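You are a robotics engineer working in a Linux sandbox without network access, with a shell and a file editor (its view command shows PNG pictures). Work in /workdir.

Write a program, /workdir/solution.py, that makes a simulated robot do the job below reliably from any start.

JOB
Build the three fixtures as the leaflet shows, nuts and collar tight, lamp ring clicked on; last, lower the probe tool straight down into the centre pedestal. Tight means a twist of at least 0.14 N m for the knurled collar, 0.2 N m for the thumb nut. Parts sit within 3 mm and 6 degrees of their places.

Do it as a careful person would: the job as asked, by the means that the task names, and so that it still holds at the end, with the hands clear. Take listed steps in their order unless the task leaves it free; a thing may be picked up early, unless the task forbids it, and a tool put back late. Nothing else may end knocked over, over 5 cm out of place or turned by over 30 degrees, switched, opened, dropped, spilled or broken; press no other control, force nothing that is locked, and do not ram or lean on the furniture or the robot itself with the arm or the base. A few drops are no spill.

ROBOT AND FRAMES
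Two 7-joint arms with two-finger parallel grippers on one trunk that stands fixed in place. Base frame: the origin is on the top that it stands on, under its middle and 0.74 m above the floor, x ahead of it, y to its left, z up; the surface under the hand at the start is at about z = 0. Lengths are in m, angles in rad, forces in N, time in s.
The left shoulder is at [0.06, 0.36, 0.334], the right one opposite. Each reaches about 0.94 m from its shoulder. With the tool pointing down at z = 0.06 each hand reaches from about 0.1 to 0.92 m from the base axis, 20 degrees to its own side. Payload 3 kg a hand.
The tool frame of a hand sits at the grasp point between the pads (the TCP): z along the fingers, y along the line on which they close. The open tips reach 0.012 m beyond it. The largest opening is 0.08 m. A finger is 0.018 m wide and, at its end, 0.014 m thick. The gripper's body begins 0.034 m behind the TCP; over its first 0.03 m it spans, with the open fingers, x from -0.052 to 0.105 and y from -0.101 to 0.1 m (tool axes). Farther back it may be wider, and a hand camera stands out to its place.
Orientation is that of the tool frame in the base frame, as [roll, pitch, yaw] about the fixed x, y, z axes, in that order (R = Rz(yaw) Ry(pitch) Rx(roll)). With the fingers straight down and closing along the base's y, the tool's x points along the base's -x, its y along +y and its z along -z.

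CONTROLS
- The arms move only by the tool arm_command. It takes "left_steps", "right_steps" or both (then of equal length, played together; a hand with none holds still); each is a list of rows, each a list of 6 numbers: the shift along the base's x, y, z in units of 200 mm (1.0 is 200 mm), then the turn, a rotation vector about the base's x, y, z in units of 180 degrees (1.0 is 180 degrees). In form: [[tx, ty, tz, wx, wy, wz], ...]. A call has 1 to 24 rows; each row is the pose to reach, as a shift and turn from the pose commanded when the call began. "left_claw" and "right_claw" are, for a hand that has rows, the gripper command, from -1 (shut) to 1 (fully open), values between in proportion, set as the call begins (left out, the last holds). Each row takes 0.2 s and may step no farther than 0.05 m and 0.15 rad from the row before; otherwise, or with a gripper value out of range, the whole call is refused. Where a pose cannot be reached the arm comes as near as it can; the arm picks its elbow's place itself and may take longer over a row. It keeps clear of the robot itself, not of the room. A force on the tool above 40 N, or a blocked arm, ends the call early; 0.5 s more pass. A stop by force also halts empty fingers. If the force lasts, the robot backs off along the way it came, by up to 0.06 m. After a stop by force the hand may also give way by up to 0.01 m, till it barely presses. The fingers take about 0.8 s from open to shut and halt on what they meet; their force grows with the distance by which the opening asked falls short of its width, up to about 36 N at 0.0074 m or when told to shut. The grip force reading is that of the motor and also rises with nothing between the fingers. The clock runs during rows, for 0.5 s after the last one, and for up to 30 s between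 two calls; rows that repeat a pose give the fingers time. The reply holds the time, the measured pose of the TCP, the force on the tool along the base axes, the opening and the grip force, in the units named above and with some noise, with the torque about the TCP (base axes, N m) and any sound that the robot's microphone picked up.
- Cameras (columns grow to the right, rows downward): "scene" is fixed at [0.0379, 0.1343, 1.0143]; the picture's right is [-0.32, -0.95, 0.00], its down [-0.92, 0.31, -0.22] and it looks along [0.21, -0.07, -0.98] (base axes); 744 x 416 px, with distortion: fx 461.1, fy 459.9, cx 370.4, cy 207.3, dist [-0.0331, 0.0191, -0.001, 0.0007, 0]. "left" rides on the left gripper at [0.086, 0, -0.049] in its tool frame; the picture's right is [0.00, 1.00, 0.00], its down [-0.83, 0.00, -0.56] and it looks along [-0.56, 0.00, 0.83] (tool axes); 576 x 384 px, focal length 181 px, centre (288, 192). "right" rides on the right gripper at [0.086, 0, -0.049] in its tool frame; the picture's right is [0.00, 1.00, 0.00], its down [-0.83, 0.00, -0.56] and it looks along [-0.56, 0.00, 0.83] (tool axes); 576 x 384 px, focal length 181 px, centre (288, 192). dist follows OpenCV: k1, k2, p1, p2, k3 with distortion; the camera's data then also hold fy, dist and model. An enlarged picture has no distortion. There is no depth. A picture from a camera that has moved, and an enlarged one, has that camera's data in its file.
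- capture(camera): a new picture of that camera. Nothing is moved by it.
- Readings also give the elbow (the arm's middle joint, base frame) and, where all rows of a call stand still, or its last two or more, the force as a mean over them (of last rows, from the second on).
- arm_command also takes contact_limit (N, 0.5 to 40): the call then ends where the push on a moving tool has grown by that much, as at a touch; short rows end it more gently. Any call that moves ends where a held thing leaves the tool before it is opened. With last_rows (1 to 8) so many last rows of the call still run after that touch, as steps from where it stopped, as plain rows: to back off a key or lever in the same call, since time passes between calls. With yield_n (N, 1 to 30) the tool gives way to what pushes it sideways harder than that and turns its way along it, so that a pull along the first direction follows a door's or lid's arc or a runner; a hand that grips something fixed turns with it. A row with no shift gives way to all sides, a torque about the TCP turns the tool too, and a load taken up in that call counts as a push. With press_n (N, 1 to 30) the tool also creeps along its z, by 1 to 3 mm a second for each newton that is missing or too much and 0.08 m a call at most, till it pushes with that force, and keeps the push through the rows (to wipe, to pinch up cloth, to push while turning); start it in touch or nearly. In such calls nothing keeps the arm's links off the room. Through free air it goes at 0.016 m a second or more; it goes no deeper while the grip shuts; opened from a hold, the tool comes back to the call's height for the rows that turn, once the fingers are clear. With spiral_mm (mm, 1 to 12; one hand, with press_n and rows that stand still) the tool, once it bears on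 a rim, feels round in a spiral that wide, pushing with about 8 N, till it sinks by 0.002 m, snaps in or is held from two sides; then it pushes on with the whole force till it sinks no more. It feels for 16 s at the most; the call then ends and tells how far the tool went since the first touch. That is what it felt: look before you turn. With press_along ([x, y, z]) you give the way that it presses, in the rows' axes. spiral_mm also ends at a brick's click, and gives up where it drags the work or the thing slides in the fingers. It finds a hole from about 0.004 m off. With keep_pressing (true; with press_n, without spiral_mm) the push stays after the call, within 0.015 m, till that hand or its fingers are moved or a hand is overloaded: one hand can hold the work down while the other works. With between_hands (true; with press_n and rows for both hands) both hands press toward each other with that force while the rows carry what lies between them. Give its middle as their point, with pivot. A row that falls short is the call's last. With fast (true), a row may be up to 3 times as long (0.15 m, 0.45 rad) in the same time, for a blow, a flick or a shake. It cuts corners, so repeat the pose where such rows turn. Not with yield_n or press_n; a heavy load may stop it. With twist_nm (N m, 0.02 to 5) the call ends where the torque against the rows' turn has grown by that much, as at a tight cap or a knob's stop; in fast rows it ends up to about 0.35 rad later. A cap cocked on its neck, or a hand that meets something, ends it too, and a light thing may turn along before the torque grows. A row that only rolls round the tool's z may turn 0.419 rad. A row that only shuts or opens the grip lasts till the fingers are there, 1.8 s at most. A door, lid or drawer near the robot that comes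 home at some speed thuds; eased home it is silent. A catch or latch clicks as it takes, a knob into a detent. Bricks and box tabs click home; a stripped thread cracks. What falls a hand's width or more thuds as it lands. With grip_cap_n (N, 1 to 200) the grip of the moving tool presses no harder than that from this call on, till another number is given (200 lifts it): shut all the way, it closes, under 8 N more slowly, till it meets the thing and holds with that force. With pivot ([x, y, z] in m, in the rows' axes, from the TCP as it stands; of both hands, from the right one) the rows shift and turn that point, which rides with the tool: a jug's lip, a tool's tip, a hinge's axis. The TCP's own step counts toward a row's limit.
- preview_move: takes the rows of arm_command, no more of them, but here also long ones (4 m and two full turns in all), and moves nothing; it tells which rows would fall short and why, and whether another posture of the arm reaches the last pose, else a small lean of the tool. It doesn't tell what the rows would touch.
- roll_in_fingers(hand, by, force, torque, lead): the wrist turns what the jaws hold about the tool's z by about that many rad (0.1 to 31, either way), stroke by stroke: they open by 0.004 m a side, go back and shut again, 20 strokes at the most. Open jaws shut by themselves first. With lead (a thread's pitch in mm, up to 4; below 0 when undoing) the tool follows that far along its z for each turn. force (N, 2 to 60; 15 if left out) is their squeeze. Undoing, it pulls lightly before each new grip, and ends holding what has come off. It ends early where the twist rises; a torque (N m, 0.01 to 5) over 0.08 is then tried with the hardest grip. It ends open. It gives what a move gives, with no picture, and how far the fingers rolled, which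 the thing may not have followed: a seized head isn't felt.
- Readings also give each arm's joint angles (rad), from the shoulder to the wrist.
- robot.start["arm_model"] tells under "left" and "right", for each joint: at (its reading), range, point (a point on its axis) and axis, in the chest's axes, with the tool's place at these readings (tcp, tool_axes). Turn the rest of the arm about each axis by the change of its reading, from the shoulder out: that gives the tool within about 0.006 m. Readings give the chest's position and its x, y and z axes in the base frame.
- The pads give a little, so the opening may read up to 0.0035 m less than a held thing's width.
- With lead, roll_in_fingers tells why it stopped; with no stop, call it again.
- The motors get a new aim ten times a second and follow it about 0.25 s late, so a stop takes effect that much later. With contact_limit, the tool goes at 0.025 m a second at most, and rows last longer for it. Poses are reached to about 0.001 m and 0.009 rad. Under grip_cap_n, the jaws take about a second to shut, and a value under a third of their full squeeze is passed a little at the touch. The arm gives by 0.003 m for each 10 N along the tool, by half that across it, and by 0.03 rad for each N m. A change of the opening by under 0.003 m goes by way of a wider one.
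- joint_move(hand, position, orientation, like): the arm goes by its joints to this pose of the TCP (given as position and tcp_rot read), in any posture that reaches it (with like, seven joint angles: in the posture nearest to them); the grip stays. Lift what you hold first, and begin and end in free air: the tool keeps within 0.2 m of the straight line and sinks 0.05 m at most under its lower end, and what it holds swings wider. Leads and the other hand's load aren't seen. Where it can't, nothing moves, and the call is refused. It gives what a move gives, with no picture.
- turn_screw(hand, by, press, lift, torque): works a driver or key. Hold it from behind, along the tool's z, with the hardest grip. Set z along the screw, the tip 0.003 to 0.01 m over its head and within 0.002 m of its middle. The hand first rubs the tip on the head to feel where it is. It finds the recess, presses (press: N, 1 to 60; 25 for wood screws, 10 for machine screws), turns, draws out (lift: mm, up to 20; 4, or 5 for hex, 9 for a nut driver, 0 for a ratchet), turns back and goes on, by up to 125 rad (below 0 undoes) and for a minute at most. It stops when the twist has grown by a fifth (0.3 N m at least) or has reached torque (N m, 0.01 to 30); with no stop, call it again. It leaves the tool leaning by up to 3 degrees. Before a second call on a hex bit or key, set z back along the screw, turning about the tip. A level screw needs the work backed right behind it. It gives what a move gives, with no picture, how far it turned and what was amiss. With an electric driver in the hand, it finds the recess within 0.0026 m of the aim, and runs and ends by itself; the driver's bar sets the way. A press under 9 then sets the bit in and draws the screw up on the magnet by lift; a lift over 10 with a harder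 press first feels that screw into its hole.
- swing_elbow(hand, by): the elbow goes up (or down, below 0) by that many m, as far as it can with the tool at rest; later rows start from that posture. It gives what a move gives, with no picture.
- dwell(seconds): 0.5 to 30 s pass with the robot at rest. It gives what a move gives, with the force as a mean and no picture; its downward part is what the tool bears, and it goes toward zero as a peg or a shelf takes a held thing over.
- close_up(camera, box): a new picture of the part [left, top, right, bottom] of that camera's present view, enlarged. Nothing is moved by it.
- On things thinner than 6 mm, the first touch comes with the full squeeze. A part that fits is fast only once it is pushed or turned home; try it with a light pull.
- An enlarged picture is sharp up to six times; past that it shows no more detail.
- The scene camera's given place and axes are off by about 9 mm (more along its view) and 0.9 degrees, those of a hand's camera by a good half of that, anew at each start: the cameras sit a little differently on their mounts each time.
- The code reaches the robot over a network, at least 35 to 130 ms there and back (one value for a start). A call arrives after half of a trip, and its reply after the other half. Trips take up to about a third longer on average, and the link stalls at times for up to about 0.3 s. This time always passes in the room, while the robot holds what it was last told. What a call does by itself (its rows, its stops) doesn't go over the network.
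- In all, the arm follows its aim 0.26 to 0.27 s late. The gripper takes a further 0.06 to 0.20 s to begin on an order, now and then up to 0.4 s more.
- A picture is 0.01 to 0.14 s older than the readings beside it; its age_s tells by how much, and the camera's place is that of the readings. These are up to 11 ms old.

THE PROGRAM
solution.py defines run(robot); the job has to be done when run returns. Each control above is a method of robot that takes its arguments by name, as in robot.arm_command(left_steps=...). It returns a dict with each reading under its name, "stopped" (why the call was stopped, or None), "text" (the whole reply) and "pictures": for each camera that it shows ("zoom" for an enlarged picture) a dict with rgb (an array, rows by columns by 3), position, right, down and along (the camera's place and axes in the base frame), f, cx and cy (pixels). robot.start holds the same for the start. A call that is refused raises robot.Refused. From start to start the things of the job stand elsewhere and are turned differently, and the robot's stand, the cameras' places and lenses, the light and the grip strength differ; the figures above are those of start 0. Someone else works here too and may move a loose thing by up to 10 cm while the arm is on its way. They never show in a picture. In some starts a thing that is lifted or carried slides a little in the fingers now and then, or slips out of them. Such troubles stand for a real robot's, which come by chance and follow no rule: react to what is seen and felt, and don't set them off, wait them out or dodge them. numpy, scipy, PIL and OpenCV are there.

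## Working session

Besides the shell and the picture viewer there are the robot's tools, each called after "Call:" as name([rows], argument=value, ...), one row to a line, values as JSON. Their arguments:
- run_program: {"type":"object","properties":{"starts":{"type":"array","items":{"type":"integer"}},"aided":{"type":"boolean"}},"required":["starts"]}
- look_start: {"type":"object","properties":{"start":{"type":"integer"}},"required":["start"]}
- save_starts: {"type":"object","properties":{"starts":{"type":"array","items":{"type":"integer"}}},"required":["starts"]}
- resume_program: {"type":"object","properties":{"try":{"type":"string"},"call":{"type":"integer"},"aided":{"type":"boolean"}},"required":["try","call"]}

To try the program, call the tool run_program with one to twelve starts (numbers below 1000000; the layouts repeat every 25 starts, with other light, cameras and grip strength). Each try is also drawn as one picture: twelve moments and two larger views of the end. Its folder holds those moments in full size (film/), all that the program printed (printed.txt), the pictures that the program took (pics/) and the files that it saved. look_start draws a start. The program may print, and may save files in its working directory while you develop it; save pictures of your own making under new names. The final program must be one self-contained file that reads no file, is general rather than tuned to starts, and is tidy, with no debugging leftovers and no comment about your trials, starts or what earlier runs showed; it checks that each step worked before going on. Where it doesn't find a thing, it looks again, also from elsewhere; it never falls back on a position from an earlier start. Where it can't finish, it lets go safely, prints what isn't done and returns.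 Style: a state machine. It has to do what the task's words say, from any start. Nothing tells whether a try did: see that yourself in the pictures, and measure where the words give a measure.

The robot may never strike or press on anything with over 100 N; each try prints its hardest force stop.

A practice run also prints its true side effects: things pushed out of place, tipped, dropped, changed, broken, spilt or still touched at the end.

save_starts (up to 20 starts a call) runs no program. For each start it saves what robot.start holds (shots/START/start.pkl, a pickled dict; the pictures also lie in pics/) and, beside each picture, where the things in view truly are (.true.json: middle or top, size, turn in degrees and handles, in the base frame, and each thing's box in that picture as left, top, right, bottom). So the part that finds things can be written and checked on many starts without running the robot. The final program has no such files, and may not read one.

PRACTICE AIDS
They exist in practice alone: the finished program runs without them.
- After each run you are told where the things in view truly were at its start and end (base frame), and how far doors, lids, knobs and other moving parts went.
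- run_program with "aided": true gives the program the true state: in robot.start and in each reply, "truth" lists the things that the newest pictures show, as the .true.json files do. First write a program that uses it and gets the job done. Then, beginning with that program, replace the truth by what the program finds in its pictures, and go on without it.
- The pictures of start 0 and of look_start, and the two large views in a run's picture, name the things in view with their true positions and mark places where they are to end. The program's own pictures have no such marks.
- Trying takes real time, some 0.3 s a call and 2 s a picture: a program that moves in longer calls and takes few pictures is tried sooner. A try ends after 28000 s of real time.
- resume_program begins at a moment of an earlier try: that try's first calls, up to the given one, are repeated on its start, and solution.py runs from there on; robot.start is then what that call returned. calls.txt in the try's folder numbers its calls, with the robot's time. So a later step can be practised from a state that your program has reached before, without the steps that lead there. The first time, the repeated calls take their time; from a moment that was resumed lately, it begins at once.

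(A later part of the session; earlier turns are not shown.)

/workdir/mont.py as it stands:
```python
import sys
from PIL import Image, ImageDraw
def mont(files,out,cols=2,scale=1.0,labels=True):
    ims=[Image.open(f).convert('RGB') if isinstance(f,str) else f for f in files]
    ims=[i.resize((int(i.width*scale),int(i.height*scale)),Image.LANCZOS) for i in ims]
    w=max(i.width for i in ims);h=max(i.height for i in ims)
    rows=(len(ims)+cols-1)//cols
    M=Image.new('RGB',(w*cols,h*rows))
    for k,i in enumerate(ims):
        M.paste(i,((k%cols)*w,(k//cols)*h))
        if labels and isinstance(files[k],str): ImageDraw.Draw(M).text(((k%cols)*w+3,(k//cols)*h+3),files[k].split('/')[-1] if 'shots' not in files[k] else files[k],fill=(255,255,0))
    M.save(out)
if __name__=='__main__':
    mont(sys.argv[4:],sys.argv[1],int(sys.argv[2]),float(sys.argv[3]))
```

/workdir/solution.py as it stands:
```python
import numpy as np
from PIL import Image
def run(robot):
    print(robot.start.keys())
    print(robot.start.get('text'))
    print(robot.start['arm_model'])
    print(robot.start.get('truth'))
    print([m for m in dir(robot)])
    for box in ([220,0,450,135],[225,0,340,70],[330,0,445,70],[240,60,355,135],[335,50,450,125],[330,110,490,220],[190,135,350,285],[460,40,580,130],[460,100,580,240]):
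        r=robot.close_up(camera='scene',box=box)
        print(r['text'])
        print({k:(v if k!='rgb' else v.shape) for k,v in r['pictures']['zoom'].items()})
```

View /workdir/v/a.png

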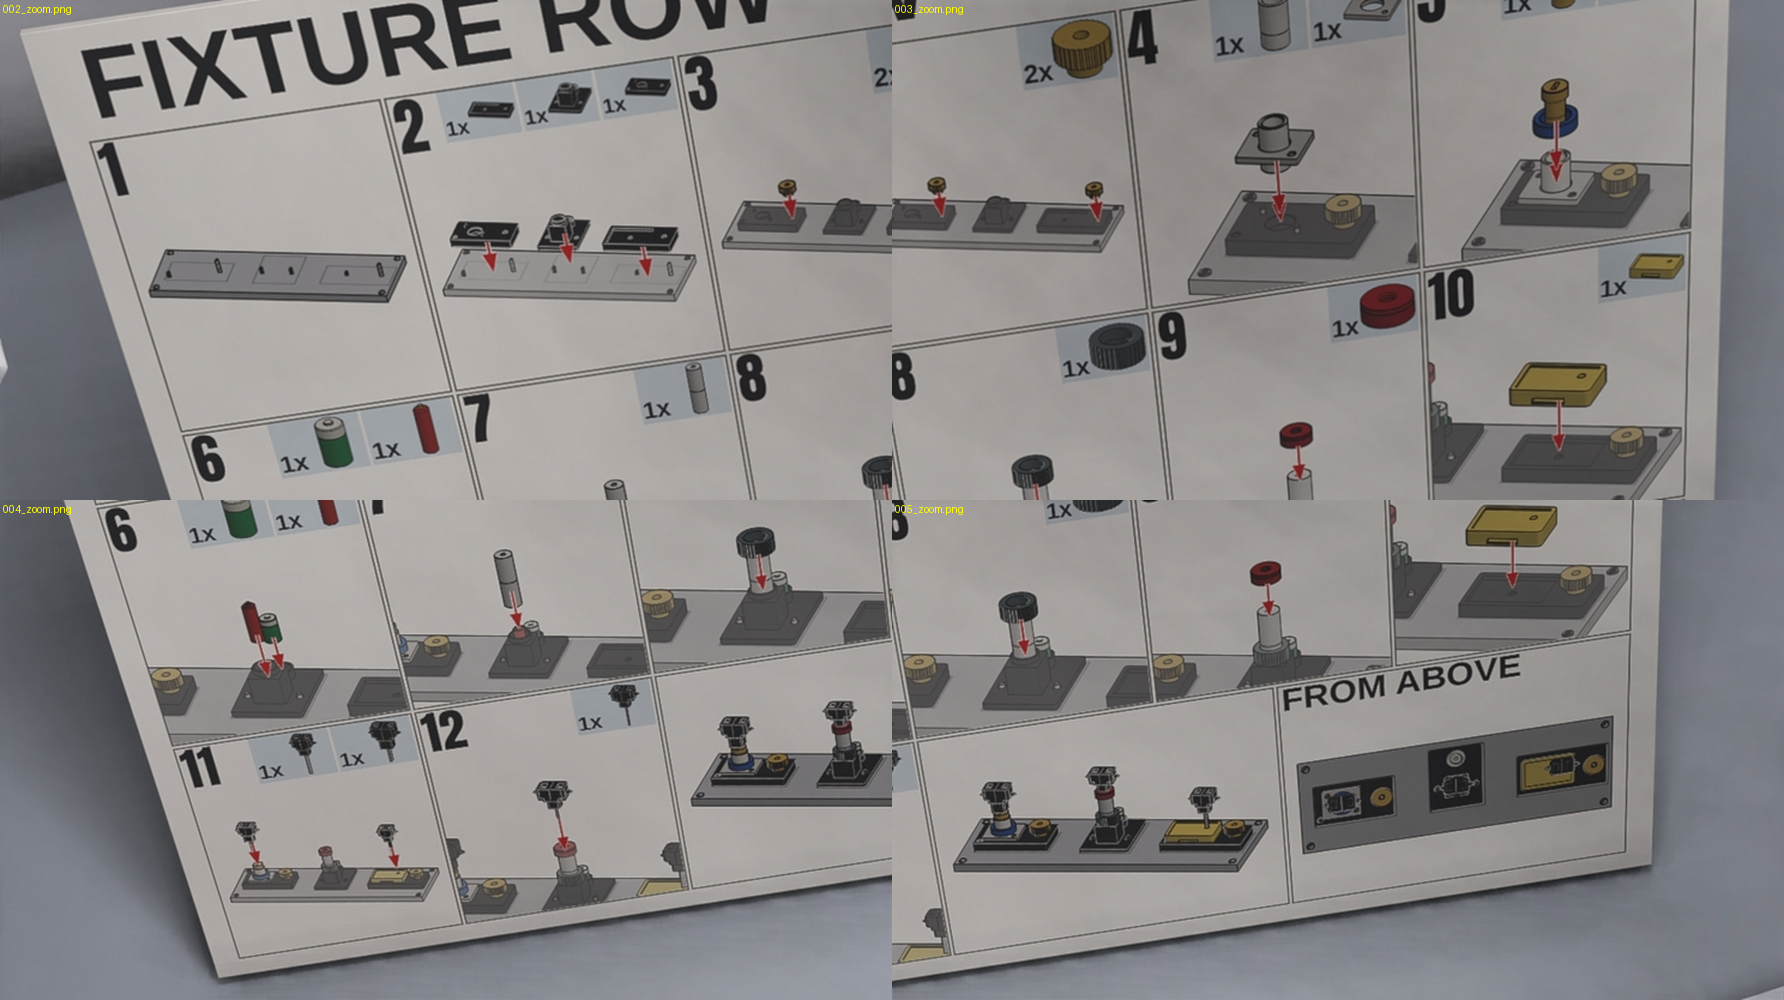

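View /workdir/v/b.png

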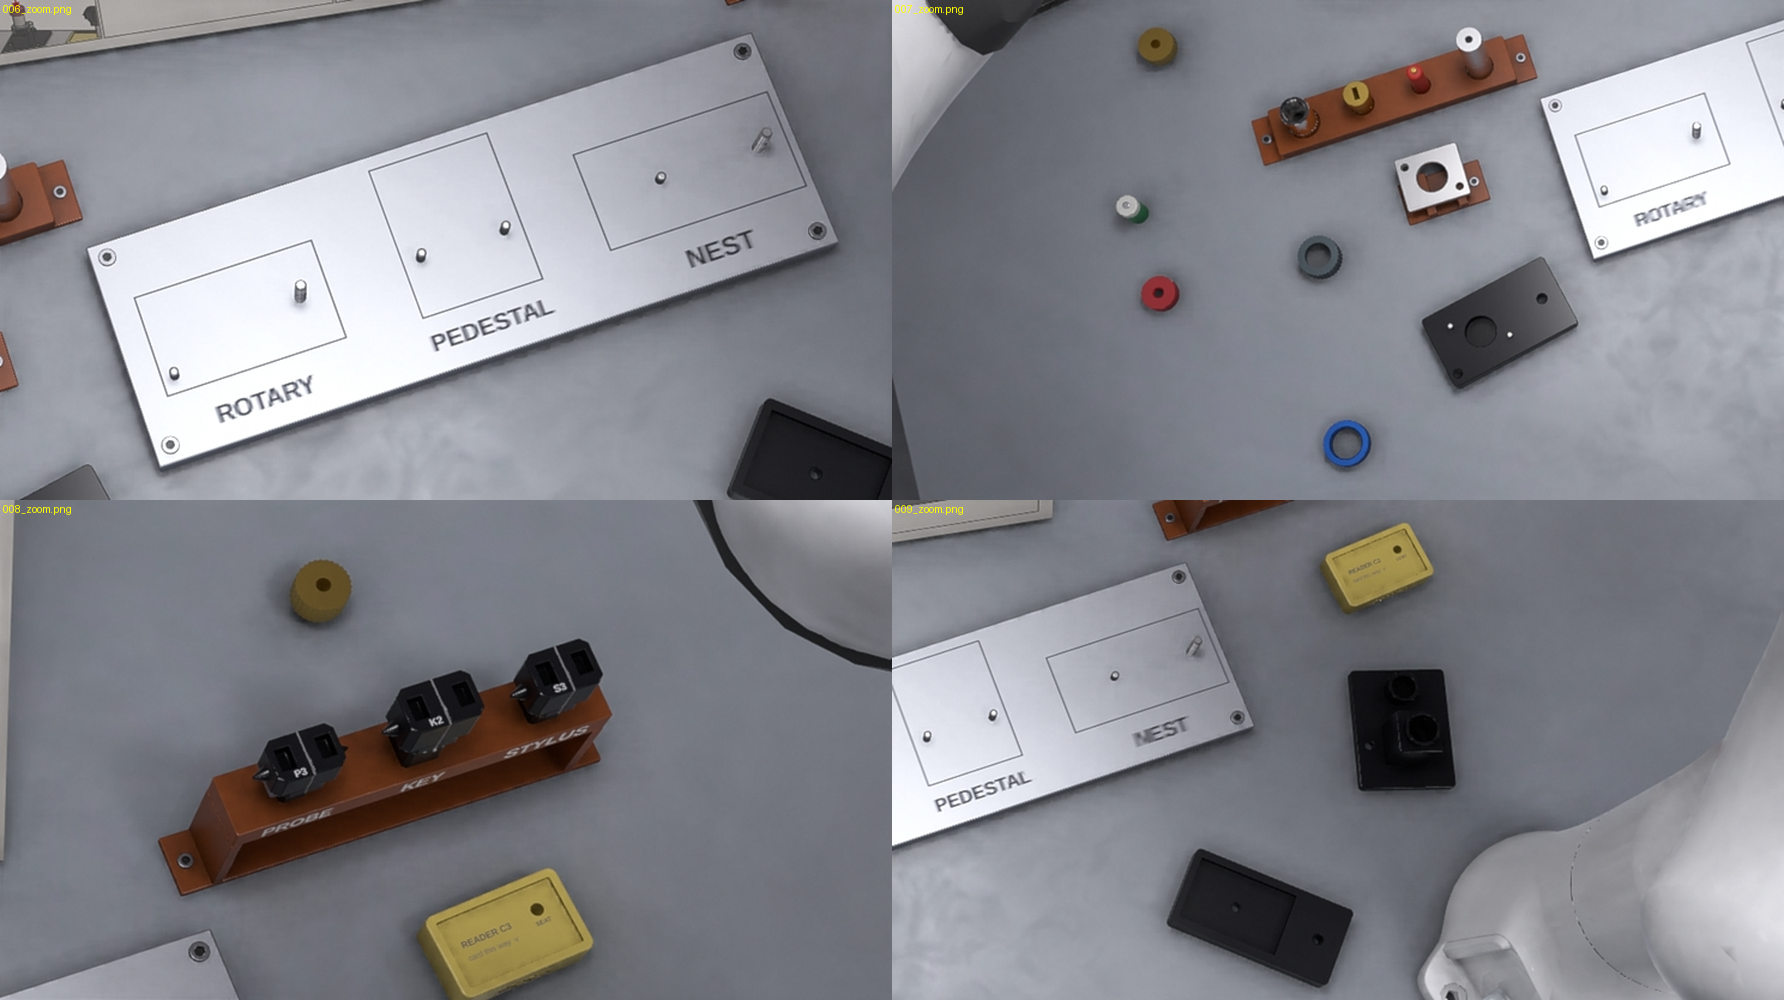

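View /workdir/v/c.png

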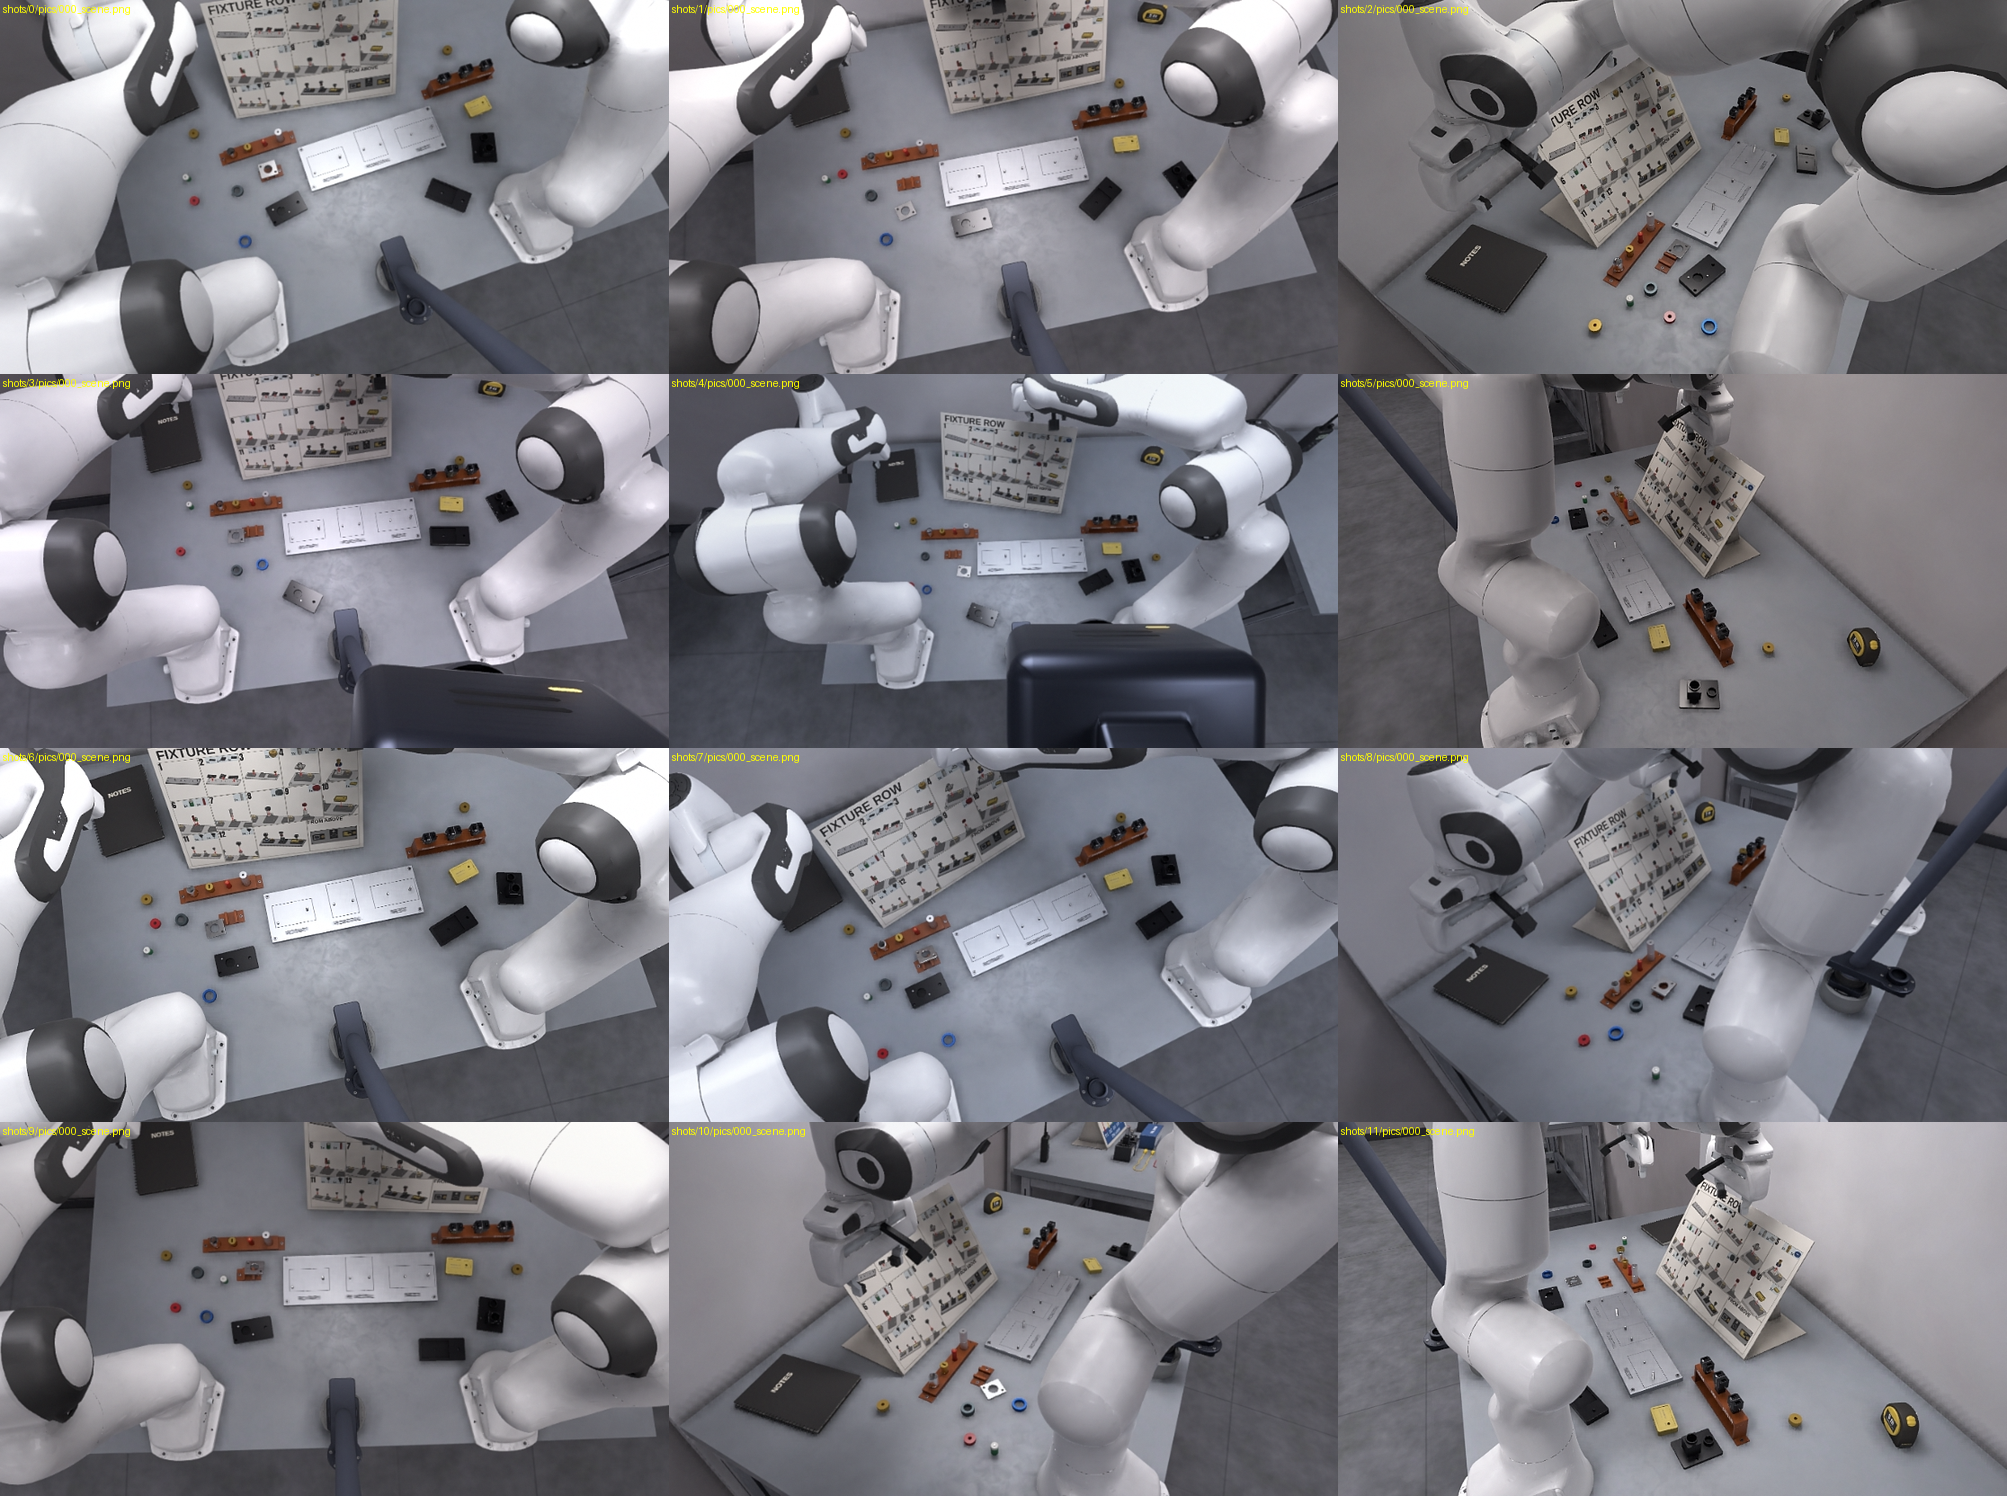

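```bash
cd /workdir; cat > t1.py <<'EOF'
import json,glob,collections,pickle
D=collections.defaultdict(dict)
for s in range(12):
    for f in glob.glob(f'shots/{s}/pics/*.true.json'):
        for t in json.load(open(f))['things']:
            D[t['name']][s]=t
for n,d in D.items():
    print(n, list(d.values())[0]['size'])
    print('   ',' '.join(f"{s}:({t['centre'][0]*1000:.0f},{t['centre'][1]*1000:.0f},{t['centre'][2]*1000:.0f},{t['yaw']:.0f}{'' if t['tilt']==0 else ' T%s'%t['tilt']})" for s,t in sorted(d.items())))
for s in range(12):
    d=pickle.load(open(f'shots/{s}/start.pkl','rb'))
    print(s,d['left_position'],d['right_position'],d['chest position'],d['pictures']['scene']['position'],d['pictures']['scene']['f'],d['pictures']['left']['f'],d['pictures']['right']['f'],d['pictures']['left']['rgb'].shape, [k for k in d['pictures']['left']])
EOF
python3 t1.py
```

```text
rotary base [0.092, 0.052, 0.017]
    0:(230,202,9,-80) 1:(200,75,9,-86) 2:(247,206,9,-106) 3:(136,98,9,-124) 4:(119,115,9,-112) 5:(251,222,9,-98) 6:(225,217,9,-88) 7:(267,237,9,-90) 8:(235,205,9,-80) 9:(195,203,9,-82) 11:(171,185,9,-91)
steel plate [0.044, 0.038, 0.005]
    0:(339,216,14,-91) 1:(261,228,3,-75) 2:(325,174,5,-91 T5) 3:(323,257,4,-94 T4) 4:(268,174,3,-99) 5:(326,180,9,-56 T13) 6:(313,253,4,-88 T5) 7:(347,206,11,-91 T22) 8:(330,215,14,-89) 9:(344,198,10,-93 T23) 10:(290,237,4,-124 T5) 11:(249,251,3,-88)
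chrome barrel [0.02, 0.02, 0.036]
    0:(405,288,22,-90) 1:(405,288,22,-90) 2:(405,288,22,-90) 3:(405,288,22,-90) 4:(405,288,22,-90) 5:(405,288,22,-90) 6:(405,288,22,-90) 7:(405,288,22,-90) 8:(405,288,22,-90) 9:(405,288,22,-90) 10:(405,288,22,-90) 11:(405,288,22,-90)
blue ring [0.03, 0.03, 0.009]
    0:(186,322,5,-59) 1:(200,283,5,-67) 2:(180,302,5,-79) 3:(234,194,5,-59) 4:(209,294,5,-80) 5:(181,248,5,-110) 6:(160,289,5,-98) 7:(144,238,5,-102) 8:(338,366,5,-83) 9:(231,311,5,-101) 10:(223,249,5,-67) 11:(186,314,5,-67)
brass core [0.018, 0.018, 0.031]
    0:(405,246,20,-90) 1:(405,246,20,-90) 2:(405,246,20,-90) 3:(405,246,20,-90) 4:(405,246,20,-90) 5:(405,246,20,-90) 6:(405,246,20,-90) 7:(405,246,20,-90) 8:(405,246,20,-90) 9:(405,246,20,-90) 10:(405,246,20,-90) 11:(405,246,20,-90)
trial key tool [0.043, 0.021, 0.062]
    0:(405,-325,56,-90) 1:(405,-325,56,-90) 2:(405,-325,56,-90) 3:(405,-325,56,-90) 4:(405,-325,56,-90) 5:(405,-325,56,-90) 6:(405,-325,56,-90) 7:(405,-325,56,-90) 8:(405,-325,56,-90) 9:(405,-325,56,-90) 10:(405,-325,56,-90) 11:(405,-325,56,-90)
pedestal block [0.061, 0.08, 0.04]
    0:(220,-321,20,-108) 1:(208,-456,20,-70) 2:(218,-448,20,-104) 3:(318,-467,20,-74) 4:(249,-383,20,-83) 5:(315,-455,20,-116) 6:(267,-447,20,-103) 7:(293,-416,20,-111) 9:(214,-352,20,-100) 10:(183,-435,20,-97) 11:(320,-397,20,-90)
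green cell [0.014, 0.014, 0.025]
    0:(383,415,13,-109) 1:(377,412,13,-116) 2:(341,338,13,-102) 3:(422,374,13,-102) 4:(440,406,13,-119) 5:(297,307,13,-64) 6:(289,409,13,-95) 7:(311,366,13,-97) 8:(217,393,13,-114) 9:(316,268,13,-61) 10:(220,366,13,-113) 11:(456,403,13,-112)
spring contact [0.011, 0.011, 0.04]
    0:(405,204,24,-90) 1:(405,204,24,-90) 2:(405,204,24,-90) 3:(405,204,24,-90) 4:(405,204,24,-90) 5:(405,204,24,-90) 6:(405,204,24,-90) 7:(405,204,24,-90) 8:(405,204,24,-90) 9:(405,204,24,-90) 10:(405,204,24,-90) 11:(405,204,24,-90)
pedestal barrel [0.017, 0.017, 0.062]
    0:(405,162,35,-90) 1:(405,162,35,-90) 2:(405,162,35,-90) 3:(405,162,35,-90) 4:(405,162,35,-90) 5:(405,162,35,-90) 6:(405,162,35,-90) 7:(405,162,35,-90) 8:(405,162,35,-90) 9:(405,162,35,-90) 10:(405,162,35,-90) 11:(405,162,35,-90)
trial probe tool [0.041, 0.02, 0.064]
    0:(405,-269,47,-90) 1:(405,-269,47,-90) 2:(405,-269,47,-90) 3:(405,-269,47,-90) 4:(405,-269,47,-90) 5:(405,-269,47,-90) 6:(405,-269,47,-90) 7:(405,-269,47,-90) 8:(405,-269,47,-90) 9:(405,-269,47,-90) 10:(405,-269,47,-90) 11:(405,-269,47,-90)
nest base [0.104, 0.052, 0.012]
    0:(134,-187,6,-132) 1:(199,-245,6,-55) 2:(178,-261,6,-69) 3:(249,-306,6,-98) 4:(215,-254,6,-66) 5:(181,-207,6,-82) 6:(205,-290,6,-70) 7:(185,-333,6,-84) 9:(137,-231,6,-91) 10:(156,-196,6,-120) 11:(159,-207,6,-74)
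reader housing [0.062, 0.04, 0.015]
    0:(326,-348,7,-85) 1:(325,-344,7,-95) 2:(269,-313,7,-67) 3:(337,-328,7,-101) 4:(329,-321,7,-92) 5:(296,-298,7,-102) 6:(328,-347,7,-74) 7:(319,-294,7,-96) 9:(330,-285,7,-98) 10:(242,-316,7,-53) 11:(289,-315,7,-97)
trial stylus tool [0.039, 0.021, 0.069]
    0:(405,-381,47,-90) 1:(405,-381,47,-90) 2:(405,-381,47,-90) 3:(405,-381,47,-90) 4:(405,-381,47,-90) 5:(405,-381,47,-90) 6:(405,-381,47,-90) 7:(405,-381,47,-90) 8:(405,-381,47,-90) 9:(405,-381,47,-90) 10:(405,-381,47,-90) 11:(405,-381,47,-90)
knurled collar [0.028, 0.028, 0.013]
    0:(312,304,7,-84) 1:(315,307,7,-80) 2:(322,292,7,-110) 3:(226,260,7,-88) 4:(325,305,7,-64) 5:(339,340,7,-97) 6:(348,326,7,-96) 7:(322,320,7,-55) 8:(348,288,7,-81) 9:(338,333,7,-91) 10:(311,307,7,-75) 11:(309,323,7,-62)
lamp ring [0.023, 0.023, 0.01]
    0:(323,413,5,-75) 1:(386,373,5,-93) 2:(256,324,5,-75) 3:(297,406,5,-109) 5:(305,419,5,-95) 6:(352,387,5,-118) 7:(179,384,5,-117) 8:(378,416,5,-83) 9:(254,384,5,-76) 10:(273,365,5,-124) 11:(352,419,5,-68)
thumb nut [0.025, 0.025, 0.017]
    4:(457,351,9,-102) 8:(461,-395,9,-80) 10:(467,381,9,-117)
leaflet [0.42, 0.193, 0.265]
    8:(571,-35,133,-86)
0 [0.5009, 0.3435, 0.3151] [0.6835, -0.0407, 0.2902] [-0.0001, -0.0, 0.3338] [0.0379 0.1343 1.0143] 461.1 181.1 181.1 (384, 576, 3) ['position', 'right', 'down', 'along', 'f', 'cx', 'cy', 'age_s', 'rgb']
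1 [0.4746, 0.2885, 0.3361] [0.6039, -0.0575, 0.2986] [0.0001, -0.0, 0.334] [-0.0503  0.034   1.0551] 485.6 181.1 181.1 (384, 576, 3) ['position', 'right', 'down', 'along', 'f', 'cx', 'cy', 'age_s', 'rgb']
2 [0.4962, 0.4049, 0.3283] [0.5926, -0.0329, 0.3119] [-0.0, 0.0001, 0.334] [0.0593 0.6615 0.7755] 473.3 181.1 181.1 (384, 576, 3) ['position', 'right', 'down', 'along', 'f', 'cx', 'cy', 'age_s', 'rgb']
3 [0.5123, 0.3584, 0.3087] [0.5748, -0.1193, 0.2828] [-0.0, 0.0, 0.3341] [-0.0872  0.0325  1.0925] 477.4 181.1 181.1 (384, 576, 3) ['position', 'right', 'down', 'along', 'f', 'cx', 'cy', 'age_s', 'rgb']
4 [0.504, 0.4442, 0.2745] [0.5956, -0.0921, 0.3378] [0.0001, -0.0, 0.3342] [-0.1194  0.0494  1.0957] 391.8 181.1 181.1 (384, 576, 3) ['position', 'right', 'down', 'along', 'f', 'cx', 'cy', 'age_s', 'rgb']
5 [0.4411, 0.3444, 0.3232] [0.5486, 0.0089, 0.2914] [-0.0001, 0.0, 0.3341] [ 0.0913 -0.7813  0.7305] 426.0 181.1 181.1 (384, 576, 3) ['position', 'right', 'down', 'along', 'f', 'cx', 'cy', 'age_s', 'rgb']
6 [0.4543, 0.4371, 0.3205] [0.573, -0.0936, 0.3038] [0.0, -0.0, 0.334] [-0.0075  0.0542  1.09  ] 539.6 181.1 181.1 (384, 576, 3) ['position', 'right', 'down', 'along', 'f', 'cx', 'cy', 'age_s', 'rgb']
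7 [0.5392, 0.4007, 0.2729] [0.5562, -0.0634, 0.3361] [0.0, -0.0001, 0.3338] [0.0312 0.1377 1.0767] 522.2 181.1 181.1 (384, 576, 3) ['position', 'right', 'down', 'along', 'f', 'cx', 'cy', 'age_s', 'rgb']
8 [0.4985, 0.4499, 0.2525] [0.553, -0.0875, 0.304] [-0.0001, 0.0001, 0.3341] [-0.055   0.7077  0.7268] 471.8 181.1 181.1 (384, 576, 3) ['position', 'right', 'down', 'along', 'f', 'cx', 'cy', 'age_s', 'rgb']
9 [0.5065, 0.4412, 0.3114] [0.5261, -0.0546, 0.3571] [0.0001, -0.0, 0.3342] [0.0237 0.009  1.129 ] 542.2 181.1 181.1 (384, 576, 3) ['position', 'right', 'down', 'along', 'f', 'cx', 'cy', 'age_s', 'rgb']
10 [0.457, 0.3234, 0.3063] [0.5571, -0.0537, 0.3409] [-0.0002, -0.0001, 0.334] [0.0175 0.7348 0.6953] 459.3 181.1 181.1 (384, 576, 3) ['position', 'right', 'down', 'along', 'f', 'cx', 'cy', 'age_s', 'rgb']
11 [0.5074, 0.399, 0.2472] [0.5677, -0.0502, 0.3093] [0.0, 0.0002, 0.334] [ 0.0803 -0.8383  0.6895] 494.1 181.1 181.1 (384, 576, 3) ['position', 'right', 'down', 'along', 'f', 'cx', 'cy', 'age_s', 'rgb']
```

```bash
cd /workdir; cat > lib0.py <<'EOF'
import numpy as np, time, pickle
from scipy.spatial.transform import Rotation as Rot
DOWN=np.array([[-1.,0,0],[0,1,0],[0,0,-1]])
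def Rz(a): return Rot.from_rotvec([0,0,a]).as_matrix()
def Ry(a): return Rot.from_rotvec([0,a,0]).as_matrix()
def Rx(a): return Rot.from_rotvec([a,0,0]).as_matrix()
def tool(yaw=0.,pitch=0.): return Rz(np.radians(yaw))@Ry(-np.radians(pitch))@DOWN
class Bot:
    def __init__(s,robot):
        s.r=robot; s.last=robot.start; s.shots=[]
    def pose(s,h):
        return np.array(s.last[h+'_position']),Rot.from_euler('xyz',s.last[h+'_tcp_rot']).as_matrix()
    def call(s,name,**k):
        r=getattr(s.r,name)(**k)
        if 'left_position' in r: s.last=r
        return r
    def move(s,h,p,R=None,step=0.045,**k):
        p0,R0=s.pose(h)
        if R is None: R=R0
        d=np.array(p)-p0; w=Rot.from_matrix(R@R0.T).as_rotvec()
        n=max(1,int(np.ceil(max(np.linalg.norm(d)/step,np.linalg.norm(w)/0.14))))
        done=0
        while done<n:
            m=min(24,n-done)
            rows=[list(d*(i+1)/n/0.2)+list(w*(i+1)/n/np.pi) for i in range(m)]
            r=s.call('arm_command',**{h+'_steps':rows},**k); done+=m
            if r['stopped']: print('STOP',r['stopped']); break
        return r
    def zoom(s,h,P,half,tag=''):
        p,R=s.pose(h)
        c=p+R@[0.086,0,-0.049]
        right=R@[0,1,0];down=R@[-0.8273,0,-0.5617];al=R@[-0.5617,0,0.8273]
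        d=np.array(P)-c; z=d@al
        u=288+181.1*(d@right)/z; v=192+181.1*(d@down)/z
        hw=max(48,181.1*half/z*1.5); hh=hw/1.5
        u=np.clip(u,hw,576-hw); v=np.clip(v,hh,384-hh)
        r=s.call('close_up',camera=h,box=[int(u-hw),int(v-hh),int(u+hw),int(v+hh)])
        s.shots.append(dict(tag=tag,hand=h,p=p,R=R,pic=r['pictures']['zoom']))
        return r
    def cam_at(s,h,P,dist,yaw=0,pitch=0,off=0):
        "camera dist from P, P on the ray 'off' degrees from the optical axis"
        R=tool(yaw,pitch)
        a=np.arctan2(0.5617,0.8273)+np.radians(off)
        ray=R@[-np.sin(a),0,np.cos(a)]
        return s.move(h,np.array(P)-dist*ray-R@[0.086,0,-0.049],R)
EOF
cat > body.py <<'EOF'
def run(robot):
    b=Bot(robot)
    t=time.time()
    r=b.move('right',[0.6835,-0.0407,0.36]); print(time.time()-t,r['text'],r['pictures'].keys() if 'pictures' in r else None)
    r=b.move('right',[0.35,-0.35,0.33]); print(time.time()-t,r['text'])
    r=b.move('left',[0.42,0.10,0.27],tool(0,25)); print(time.time()-t,r['text'])
    r=b.call('capture',camera='left'); print(time.time()-t,r['text'],r.keys())
    r=b.call('dwell',seconds=0.5); print(time.time()-t,r['text'])
    r=b.move('left',[0.42,0.0,0.27],tool(0,25)); print(time.time()-t,r['text'])
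    r=b.call('capture',camera='left'); print(time.time()-t,r['text'],r.keys())
    r=b.call('close_up',camera='left',box=[200,100,400,233]); print(time.time()-t,r['text'],r.keys())
EOF
cat lib0.py body.py > solution.py
```

```text
(no output)
```

Call:
run_program(starts=[0])

```text
start 0: the program ran to its end; ended at 9 s after 8 calls; force stops 0; side effects: none; picture: runs/003_start0/film.png
truly, at the start (base frame, m): rotary base middle [0.23, 0.202, 0.009], turned -80.0 degrees; steel plate middle [0.339, 0.216, 0.014], turned -91.0 degrees; chrome barrel middle [0.405, 0.288, 0.022], turned -90.0 degrees; blue ring middle [0.186, 0.322, 0.005], turned -59.0 degrees; brass core middle [0.405, 0.246, 0.02], turned -90.0 degrees; trial key tool middle [0.405, -0.325, 0.056], turned -90.0 degrees; pedestal block middle [0.22, -0.321, 0.02], turned -108.0 degrees; green cell middle [0.383, 0.415, 0.013], turned -109.0 degrees; spring contact middle [0.405, 0.204, 0.024], turned -90.0 degrees; pedestal barrel middle [0.405, 0.162, 0.035], turned -90.0 degrees; trial probe tool middle [0.405, -0.269, 0.047], turned -90.0 degrees; nest base middle [0.134, -0.187, 0.006], turned -132.0 degrees; reader housing middle [0.326, -0.348, 0.007], turned -85.0 degrees; trial stylus tool middle [0.405, -0.381, 0.047], turned -90.0 degrees; knurled collar middle [0.312, 0.304, 0.007], turned -84.0 degrees; lamp ring middle [0.323, 0.413, 0.005], turned -75.0 degrees
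truly, at the end (base frame, m): rotary base middle [0.23, 0.202, 0.009], turned -80.0 degrees; steel plate middle [0.339, 0.216, 0.014], turned -91.0 degrees; chrome barrel middle [0.405, 0.288, 0.022], turned -90.0 degrees; brass core middle [0.405, 0.246, 0.02], turned -90.0 degrees; trial key tool middle [0.405, -0.325, 0.056], turned -90.0 degrees; pedestal block middle [0.22, -0.321, 0.02], turned -108.0 degrees; spring contact middle [0.405, 0.204, 0.024], turned -90.0 degrees; pedestal barrel middle [0.405, 0.162, 0.035], turned -90.0 degrees; trial probe tool middle [0.405, -0.269, 0.047], turned -90.0 degrees; nest base middle [0.134, -0.187, 0.006], turned -132.0 degrees; reader housing middle [0.326, -0.348, 0.007], turned -85.0 degrees; trial stylus tool middle [0.405, -0.381, 0.047], turned -90.0 degrees; thumb nut middle [0.491, 0.369, 0.009], turned -72.0 degrees; thumb nut middle [0.502, -0.333, 0.009], turned -53.0 degrees; leaflet middle [0.559, 0.032, 0.133], turned -99.0 degrees
 [0.093, -0.419, 0.613, 2.738, -0.105, 0.417, 0.791]
left_elbow: [-0.0104, 0.3188, 0.6518]
right_position: [0.3506, -0.349, 0.3303]
right_tcp_rot: [3.142, 0.0, -3.14]
right_wrist_force: [0.3, -0.5, -0.4]
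right_ft_torque: [0.01, 0.0, 0.01]
right_opening: 0.08
right_gripper_force: 0.0
right_joint angles: [0.195, -0.864, -0.143, 2.805, -0.117, 1.197, 0.143]
right_elbow: [-0.12, -0.4076, 0.6028]
left joints allow a turn about the tool's z of: [4.887, -2.094]
chest position: [-0.0001, -0.0, 0.3338]
chest axes: [[1.0, 0.0, 0.0], [0.0, 1.0, 0.0], [0.0, 0.0, 1.0]]
4.421890020370483 taken dict_keys(['stopped', 'text', 'taken', 'pictures'])
4.930334091186523 clock: 7.7
left_position: [0.419, 0.0997, 0.2697]
left_tcp_rot: [3.14, 0.433, 3.136]
left_wrist_force: [0.5, -0.1, -0.7]
left_mean force: [-0.07, 0.02, -0.09]
left_ft_torque: [-0.02, -0.01, 0.01]
left_opening: 0.0802
left_gripper_force: 0.1
left_joint angles: [0.094, -0.415, 0.609, 2.74, -0.103, 0.412, 0.785]
left_elbow: [-0.0104, 0.3159, 0.6498]
right_position: [0.3507, -0.349, 0.3302]
right_tcp_rot: [3.142, 0.0, 3.142]
right_wrist_force: [-0.2, -0.3, 0.1]
right_mean force: [0.02, 0.22, 0.04]
right_ft_torque: [-0.02, -0.01, 0.0]
right_opening: 0.08
right_gripper_force: 0.1
right_joint angles: [0.195, -0.864, -0.143, 2.805, -0.117, 1.197, 0.143]
right_elbow: [-0.12, -0.4076, 0.6028]
chest position: [-0.0001, -0.0, 0.3338]
chest axes: [[1.0, 0.0, 0.0], [0.0, 1.0, 0.0], [0.0, 0.0, 1.0]]
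5.632259130477905 clock: 9.1
left_position: [0.4205, -0.0009, 0.2709]
left_tcp_rot: [-3.142, 0.442, -3.135]
left_wrist_force: [0.2, -0.1, 1.1]
left_ft_torque: [0.01, -0.01, -0.01]
left_opening: 0.0802
left_gripper_force: 0.0
left_joint angles: [-0.086, -0.22, 0.918, 2.498, -0.323, 0.504, 1.115]
left_elbow: [0.0441, 0.2904, 0.6523]
right_position: [0.3506, -0.3493, 0.3302]
right_tcp_rot: [3.142, 0.0, 3.142]
right_wrist_force: [-0.7, 0.3, 0.2]
right_ft_torque: [-0.02, 0.01, -0.01]
right_opening: 0.08
right_gripper_force: 0.1
right_joint angles: [0.194, -0.864, -0.143, 2.805, -0.117, 1.196, 0.143]
right_elbow: [-0.12, -0.4076, 0.6028]
left joints allow a turn about the tool's z of: [4.887, -1.745]
chest position: [-0.0001, -0.0, 0.3338]
chest axes: [[1.0, -0.0001, 0.0], [0.0001, 1.0, 0.0], [0.0, 0.0, 1.0]]
6.632446527481079 taken dict_keys(['stopped', 'text', 'taken', 'pictures'])
7.232342481613159 2.88 times; it has an f, cx and cy of its own dict_keys(['stopped', 'text', '2.88 times; it has an f, cx and cy of its own', 'pictures'])
```

```bash
cd /workdir; d=$(ls -d runs/* | tail -1); ls $d/pics; cat $d/calls.txt | cut -c1-200; head -c 3500 $d/printed.txt
```

```text
000_left.json
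000_left.png
000_right.json
000_right.png
000_scene.json
000_scene.png
005_left.json
005_left.png
008_left.json
008_left.png
009_zoom.json
009_zoom.png
1 1.0 s arm_command
2 4.6 s arm_command
3 6.5 s arm_command
4 6.6 s capture
5 7.7 s dwell
6 9.1 s arm_command
7 9.2 s capture
8 9.3 s close_up
0.6505396366119385 clock: 1.0
left_position: [0.5009, 0.3435, 0.3151]
left_tcp_rot: [3.142, 0.0, -3.141]
left_wrist_force: [0.9, -0.2, -0.4]
left_ft_torque: [-0.02, 0.02, 0.02]
left_opening: 0.0802
left_gripper_force: 0.1
left_joint angles: [0.019, -0.3, 0.017, 2.442, 0.005, 1.0, 0.033]
left_elbow: [0.0449, 0.3576, 0.6626]
right_position: [0.6831, -0.0415, 0.3594]
right_tcp_rot: [3.142, 0.0, 3.142]
right_wrist_force: [0.0, 0.2, -0.8]
right_ft_torque: [-0.02, 0.01, 0.01]
right_opening: 0.08
right_gripper_force: 0.0
right_joint angles: [0.428, 0.48, 0.061, 1.326, -0.03, 1.333, 0.487]
right_elbow: [0.2564, -0.2661, 0.5788]
right joints allow a turn about the tool's z of: [1.571, -4.363]
chest position: [-0.0001, -0.0, 0.3338]
chest axes: [[1.0, 0.0, 0.0], [0.0, 1.0, 0.0], [0.0, 0.0, 1.0]] dict_keys([])
2.2261102199554443 clock: 4.6
left_position: [0.5009, 0.3437, 0.315]
left_tcp_rot: [3.142, 0.0, -3.14]
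left_wrist_force: [-1.3, 0.1, 0.2]
left_ft_torque: [0.0, -0.02, 0.0]
left_opening: 0.0802
left_gripper_force: 0.2
left_joint angles: [0.019, -0.3, 0.017, 2.442, 0.005, 1.0, 0.033]
left_elbow: [0.0449, 0.3576, 0.6626]
right_position: [0.3507, -0.349, 0.3303]
right_tcp_rot: [3.142, 0.0, -3.14]
right_wrist_force: [-0.1, 0.3, 0.9]
right_ft_torque: [0.01, 0.01, 0.04]
right_opening: 0.08
right_gripper_force: 0.1
right_joint angles: [0.195, -0.862, -0.143, 2.805, -0.117, 1.197, 0.143]
right_elbow: [-0.1202, -0.4061, 0.6002]
right joints allow a turn about the tool's z of: [2.618, -4.712]
chest position: [-0.0001, -0.0, 0.3338]
chest axes: [[1.0, 0.0, 0.0], [0.0, 1.0, 0.0], [0.0, 0.0, 1.0]]
3.1230852603912354 clock: 6.5
left_position: [0.4189, 0.0999, 0.2707]
left_tcp_rot: [3.138, 0.437, 3.14]
left_wrist_force: [-0.9, 0.1, 0.9]
left_ft_torque: [-0.01, 0.02, -0.01]
left_opening: 0.0802
left_gripper_force: 0.1
left_joint angles: [0.093, -0.419, 0.613, 2.738, -0.105, 0.417, 0.791]
left_elbow: [-0.0104, 0.3188, 0.6518]
right_position: [0.3506, -0.349, 0.3303]
right_tcp_rot: [3.142, 0.0, -3.14]
right_wrist_force: [0.3, -0.5, -0.4]
right_ft_torque: [0.01, 0.0, 0.01]
right_opening: 0.08
right_gripper_force: 0.0
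right_joint angles: [0.195, -0.864, -0.143, 2.805, -0.117, 1.197, 0.143]
right_elbow: [-0.12, -0.4076, 0.6028]
left joints allow a turn about the tool's z of: [4.887, -2.094]
chest position: [-0.0001, -0.0, 0.3338]
chest axes: [[1.0, 0.0, 0.0], [0.0, 1.0, 0.0], [0.0, 0.0, 1.0]]
4.421890020370483 taken dict_keys(['stopped', 'text', 'taken', 'pictures'])
4.930334091186523 clock: 7.7
left_position: [0.419, 0.0997, 0.2697]
left_tcp_rot: [3.14, 0.433, 3.136]
left_wrist_force: [0.5, -0.1, -0.7]
left_mean force: [-0.07, 0.02, -0.09]
left_ft_torque: [-0.02, -0.01, 0.01]
left_opening: 0.0802
left_gripper_force: 0.1
left_joint angles: [0.094, -0.415, 0.609, 2.74, -0.103, 0.412, 0.785]
left_elbow: [-0.0104, 0.3159, 0.6498]
right_position: [0.3507, -0.349, 0.3302]
right_tcp_rot: [3.142, 0.0, 3.142]
right_wrist_force: [-0.2, -0.3, 0.1]
right_mean force: [0.02, 0.22, 0.04]
right_ft_torque: [-0.02, -0.01, 0.0]
right_opening: 0.08
right_gripper_force: 0.1
right_joint angles: [0.195, -0.864, -0.143, 2.805, -0.117, 1.197, 0.143]
right_elbow: [-0.12, -0.4076, 0.6028]
chest position: [-0.0001, -0.0, 0.3338]
chest axes: [[1.0, 0.0, 0.0], [0.0, 1.0, 0.0], [0.0, 0.0, 1.0]]
5.632259130477905 clock: 9.1
left_position: [0.4205, -0.0009, 0.2709]
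left_tcp_rot: [-3.142, 0.442, -3.135]
left_wrist_force: [0.2, -0.1, 1.1]
left_ft_torque: [0.01, -0.01, -0.01]
left_opening: 0.0802
```

```bash
cd /workdir; python3 mont.py v/a.png 2 1.3 runs/003_start0/pics/005_left.png runs/003_start0/pics/008_left.png
```

```text
(no output)
```

View /workdir/v/a.png

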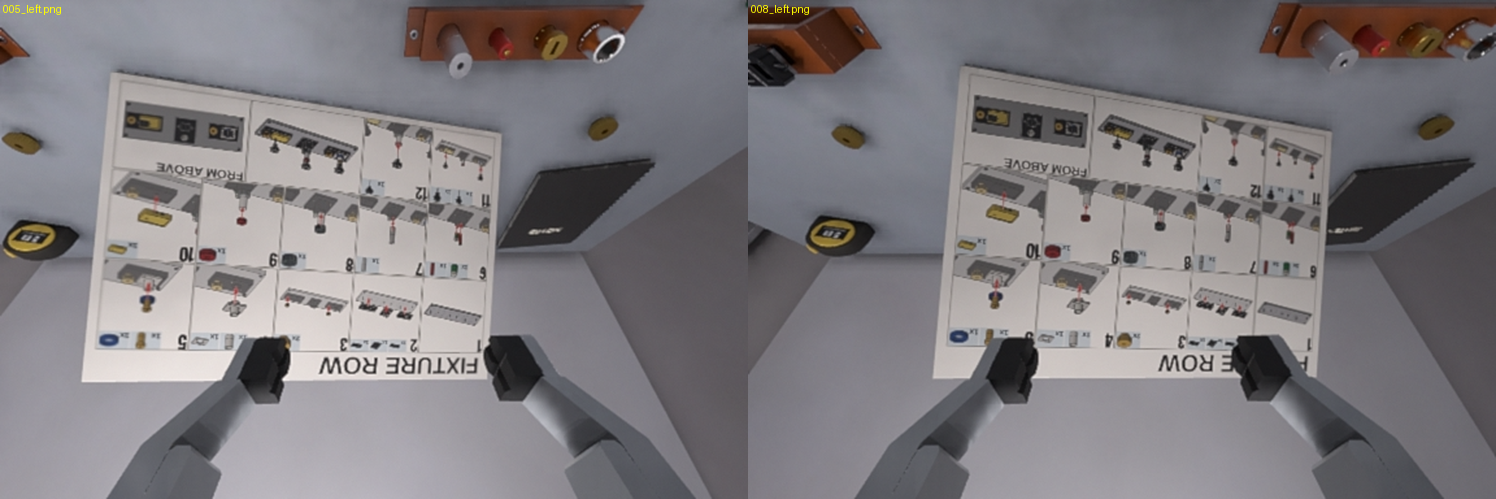

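```bash
cd /workdir; cat > body.py <<'EOF'
def run(robot):
    b=Bot(robot)
    b.move('right',[0.6835,-0.0407,0.36]); b.move('right',[0.35,-0.35,0.33])
    b.move('left',[0.42,0.10,0.27],tool(0,25))
    U=np.array([-0.156,-0.988,0]); N=np.array([0.988,-0.156,0])
    O=np.array([0.559,0.032,0])-0.0965*N
    V=N*np.sin(np.radians(28))+np.array([0,0,np.cos(np.radians(28))])
    P=lambda u,v:O+u*U+v*V
    for (u0,v0),L in [((0.08,0.21),[(0.0,0.21),(0.08,0.21),(0.16,0.21)]),((-0.11,0.14),[(-0.16,0.13),(-0.08,0.13),(-0.08,0.21),(-0.16,0.05),(-0.08,0.05)]),((0.08,0.08),[(0,0.13),(0.08,0.13),(0.16,0.13),(0.02,0.05),(0.11,0.05),(0.17,0.05)])]:
        b.cam_at('left',P(u0,v0),0.2,-9,20)
        b.call('dwell',seconds=0.5)
        for u,v in L: b.zoom('left',P(u,v),0.04)
EOF
cat lib0.py body.py > solution.py
```

```text
(no output)
```

Call:
run_program(starts=[0], aided=true)

```text
start 0: the program ran to its end; ended at 16 s after 23 calls; force stops 0; side effects: none; picture: runs/004_start0/film.png
truly, at the start (base frame, m): rotary base middle [0.23, 0.202, 0.009], turned -80.0 degrees; steel plate middle [0.339, 0.216, 0.014], turned -91.0 degrees; chrome barrel middle [0.405, 0.288, 0.022], turned -90.0 degrees; blue ring middle [0.186, 0.322, 0.005], turned -59.0 degrees; brass core middle [0.405, 0.246, 0.02], turned -90.0 degrees; trial key tool middle [0.405, -0.325, 0.056], turned -90.0 degrees; pedestal block middle [0.22, -0.321, 0.02], turned -108.0 degrees; green cell middle [0.383, 0.415, 0.013], turned -109.0 degrees; spring contact middle [0.405, 0.204, 0.024], turned -90.0 degrees; pedestal barrel middle [0.405, 0.162, 0.035], turned -90.0 degrees; trial probe tool middle [0.405, -0.269, 0.047], turned -90.0 degrees; nest base middle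 [0.134, -0.187, 0.006], turned -132.0 degrees; reader housing middle [0.326, -0.348, 0.007], turned -85.0 degrees; trial stylus tool middle [0.405, -0.381, 0.047], turned -90.0 degrees; knurled collar middle [0.312, 0.304, 0.007], turned -84.0 degrees; lamp ring middle [0.323, 0.413, 0.005], turned -75.0 degrees
truly, at the end (base frame, m): rotary base middle [0.23, 0.202, 0.009], turned -80.0 degrees; steel plate middle [0.339, 0.216, 0.014], turned -91.0 degrees; chrome barrel middle [0.405, 0.288, 0.022], turned -90.0 degrees; blue ring middle [0.186, 0.322, 0.005], turned -59.0 degrees; brass core middle [0.405, 0.246, 0.02], turned -90.0 degrees; trial key tool middle [0.405, -0.325, 0.056], turned -90.0 degrees; pedestal block middle [0.22, -0.321, 0.02], turned -108.0 degrees; green cell middle [0.383, 0.415, 0.013], turned -109.0 degrees; spring contact middle [0.405, 0.204, 0.024], turned -90.0 degrees; pedestal barrel middle [0.405, 0.162, 0.035], turned -90.0 degrees; trial probe tool middle [0.405, -0.269, 0.047], turned -90.0 degrees; nest base middle [0.134, -0.187, 0.006], turned -132.0 degrees; reader housing middle [0.326, -0.348, 0.007], turned -85.0 degrees; trial stylus tool middle [0.405, -0.381, 0.047], turned -90.0 degrees; knurled collar middle [0.312, 0.304, 0.007], turned -84.0 degrees; thumb nut middle [0.491, 0.369, 0.009], turned -72.0 degrees
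```

```bash
cd /workdir; d=$(ls -d runs/* | tail -1); python3 - <<EOF
import glob
from mont import mont
from PIL import Image
f=sorted(glob.glob('$d/pics/*zoom.png'))
I=[Image.open(x).rotate(180) for x in f]
mont(I[:8],'v/a.png',3,1.15); mont(I[8:],'v/b.png',3,1.15)
EOF
```

```text
(no output)
```

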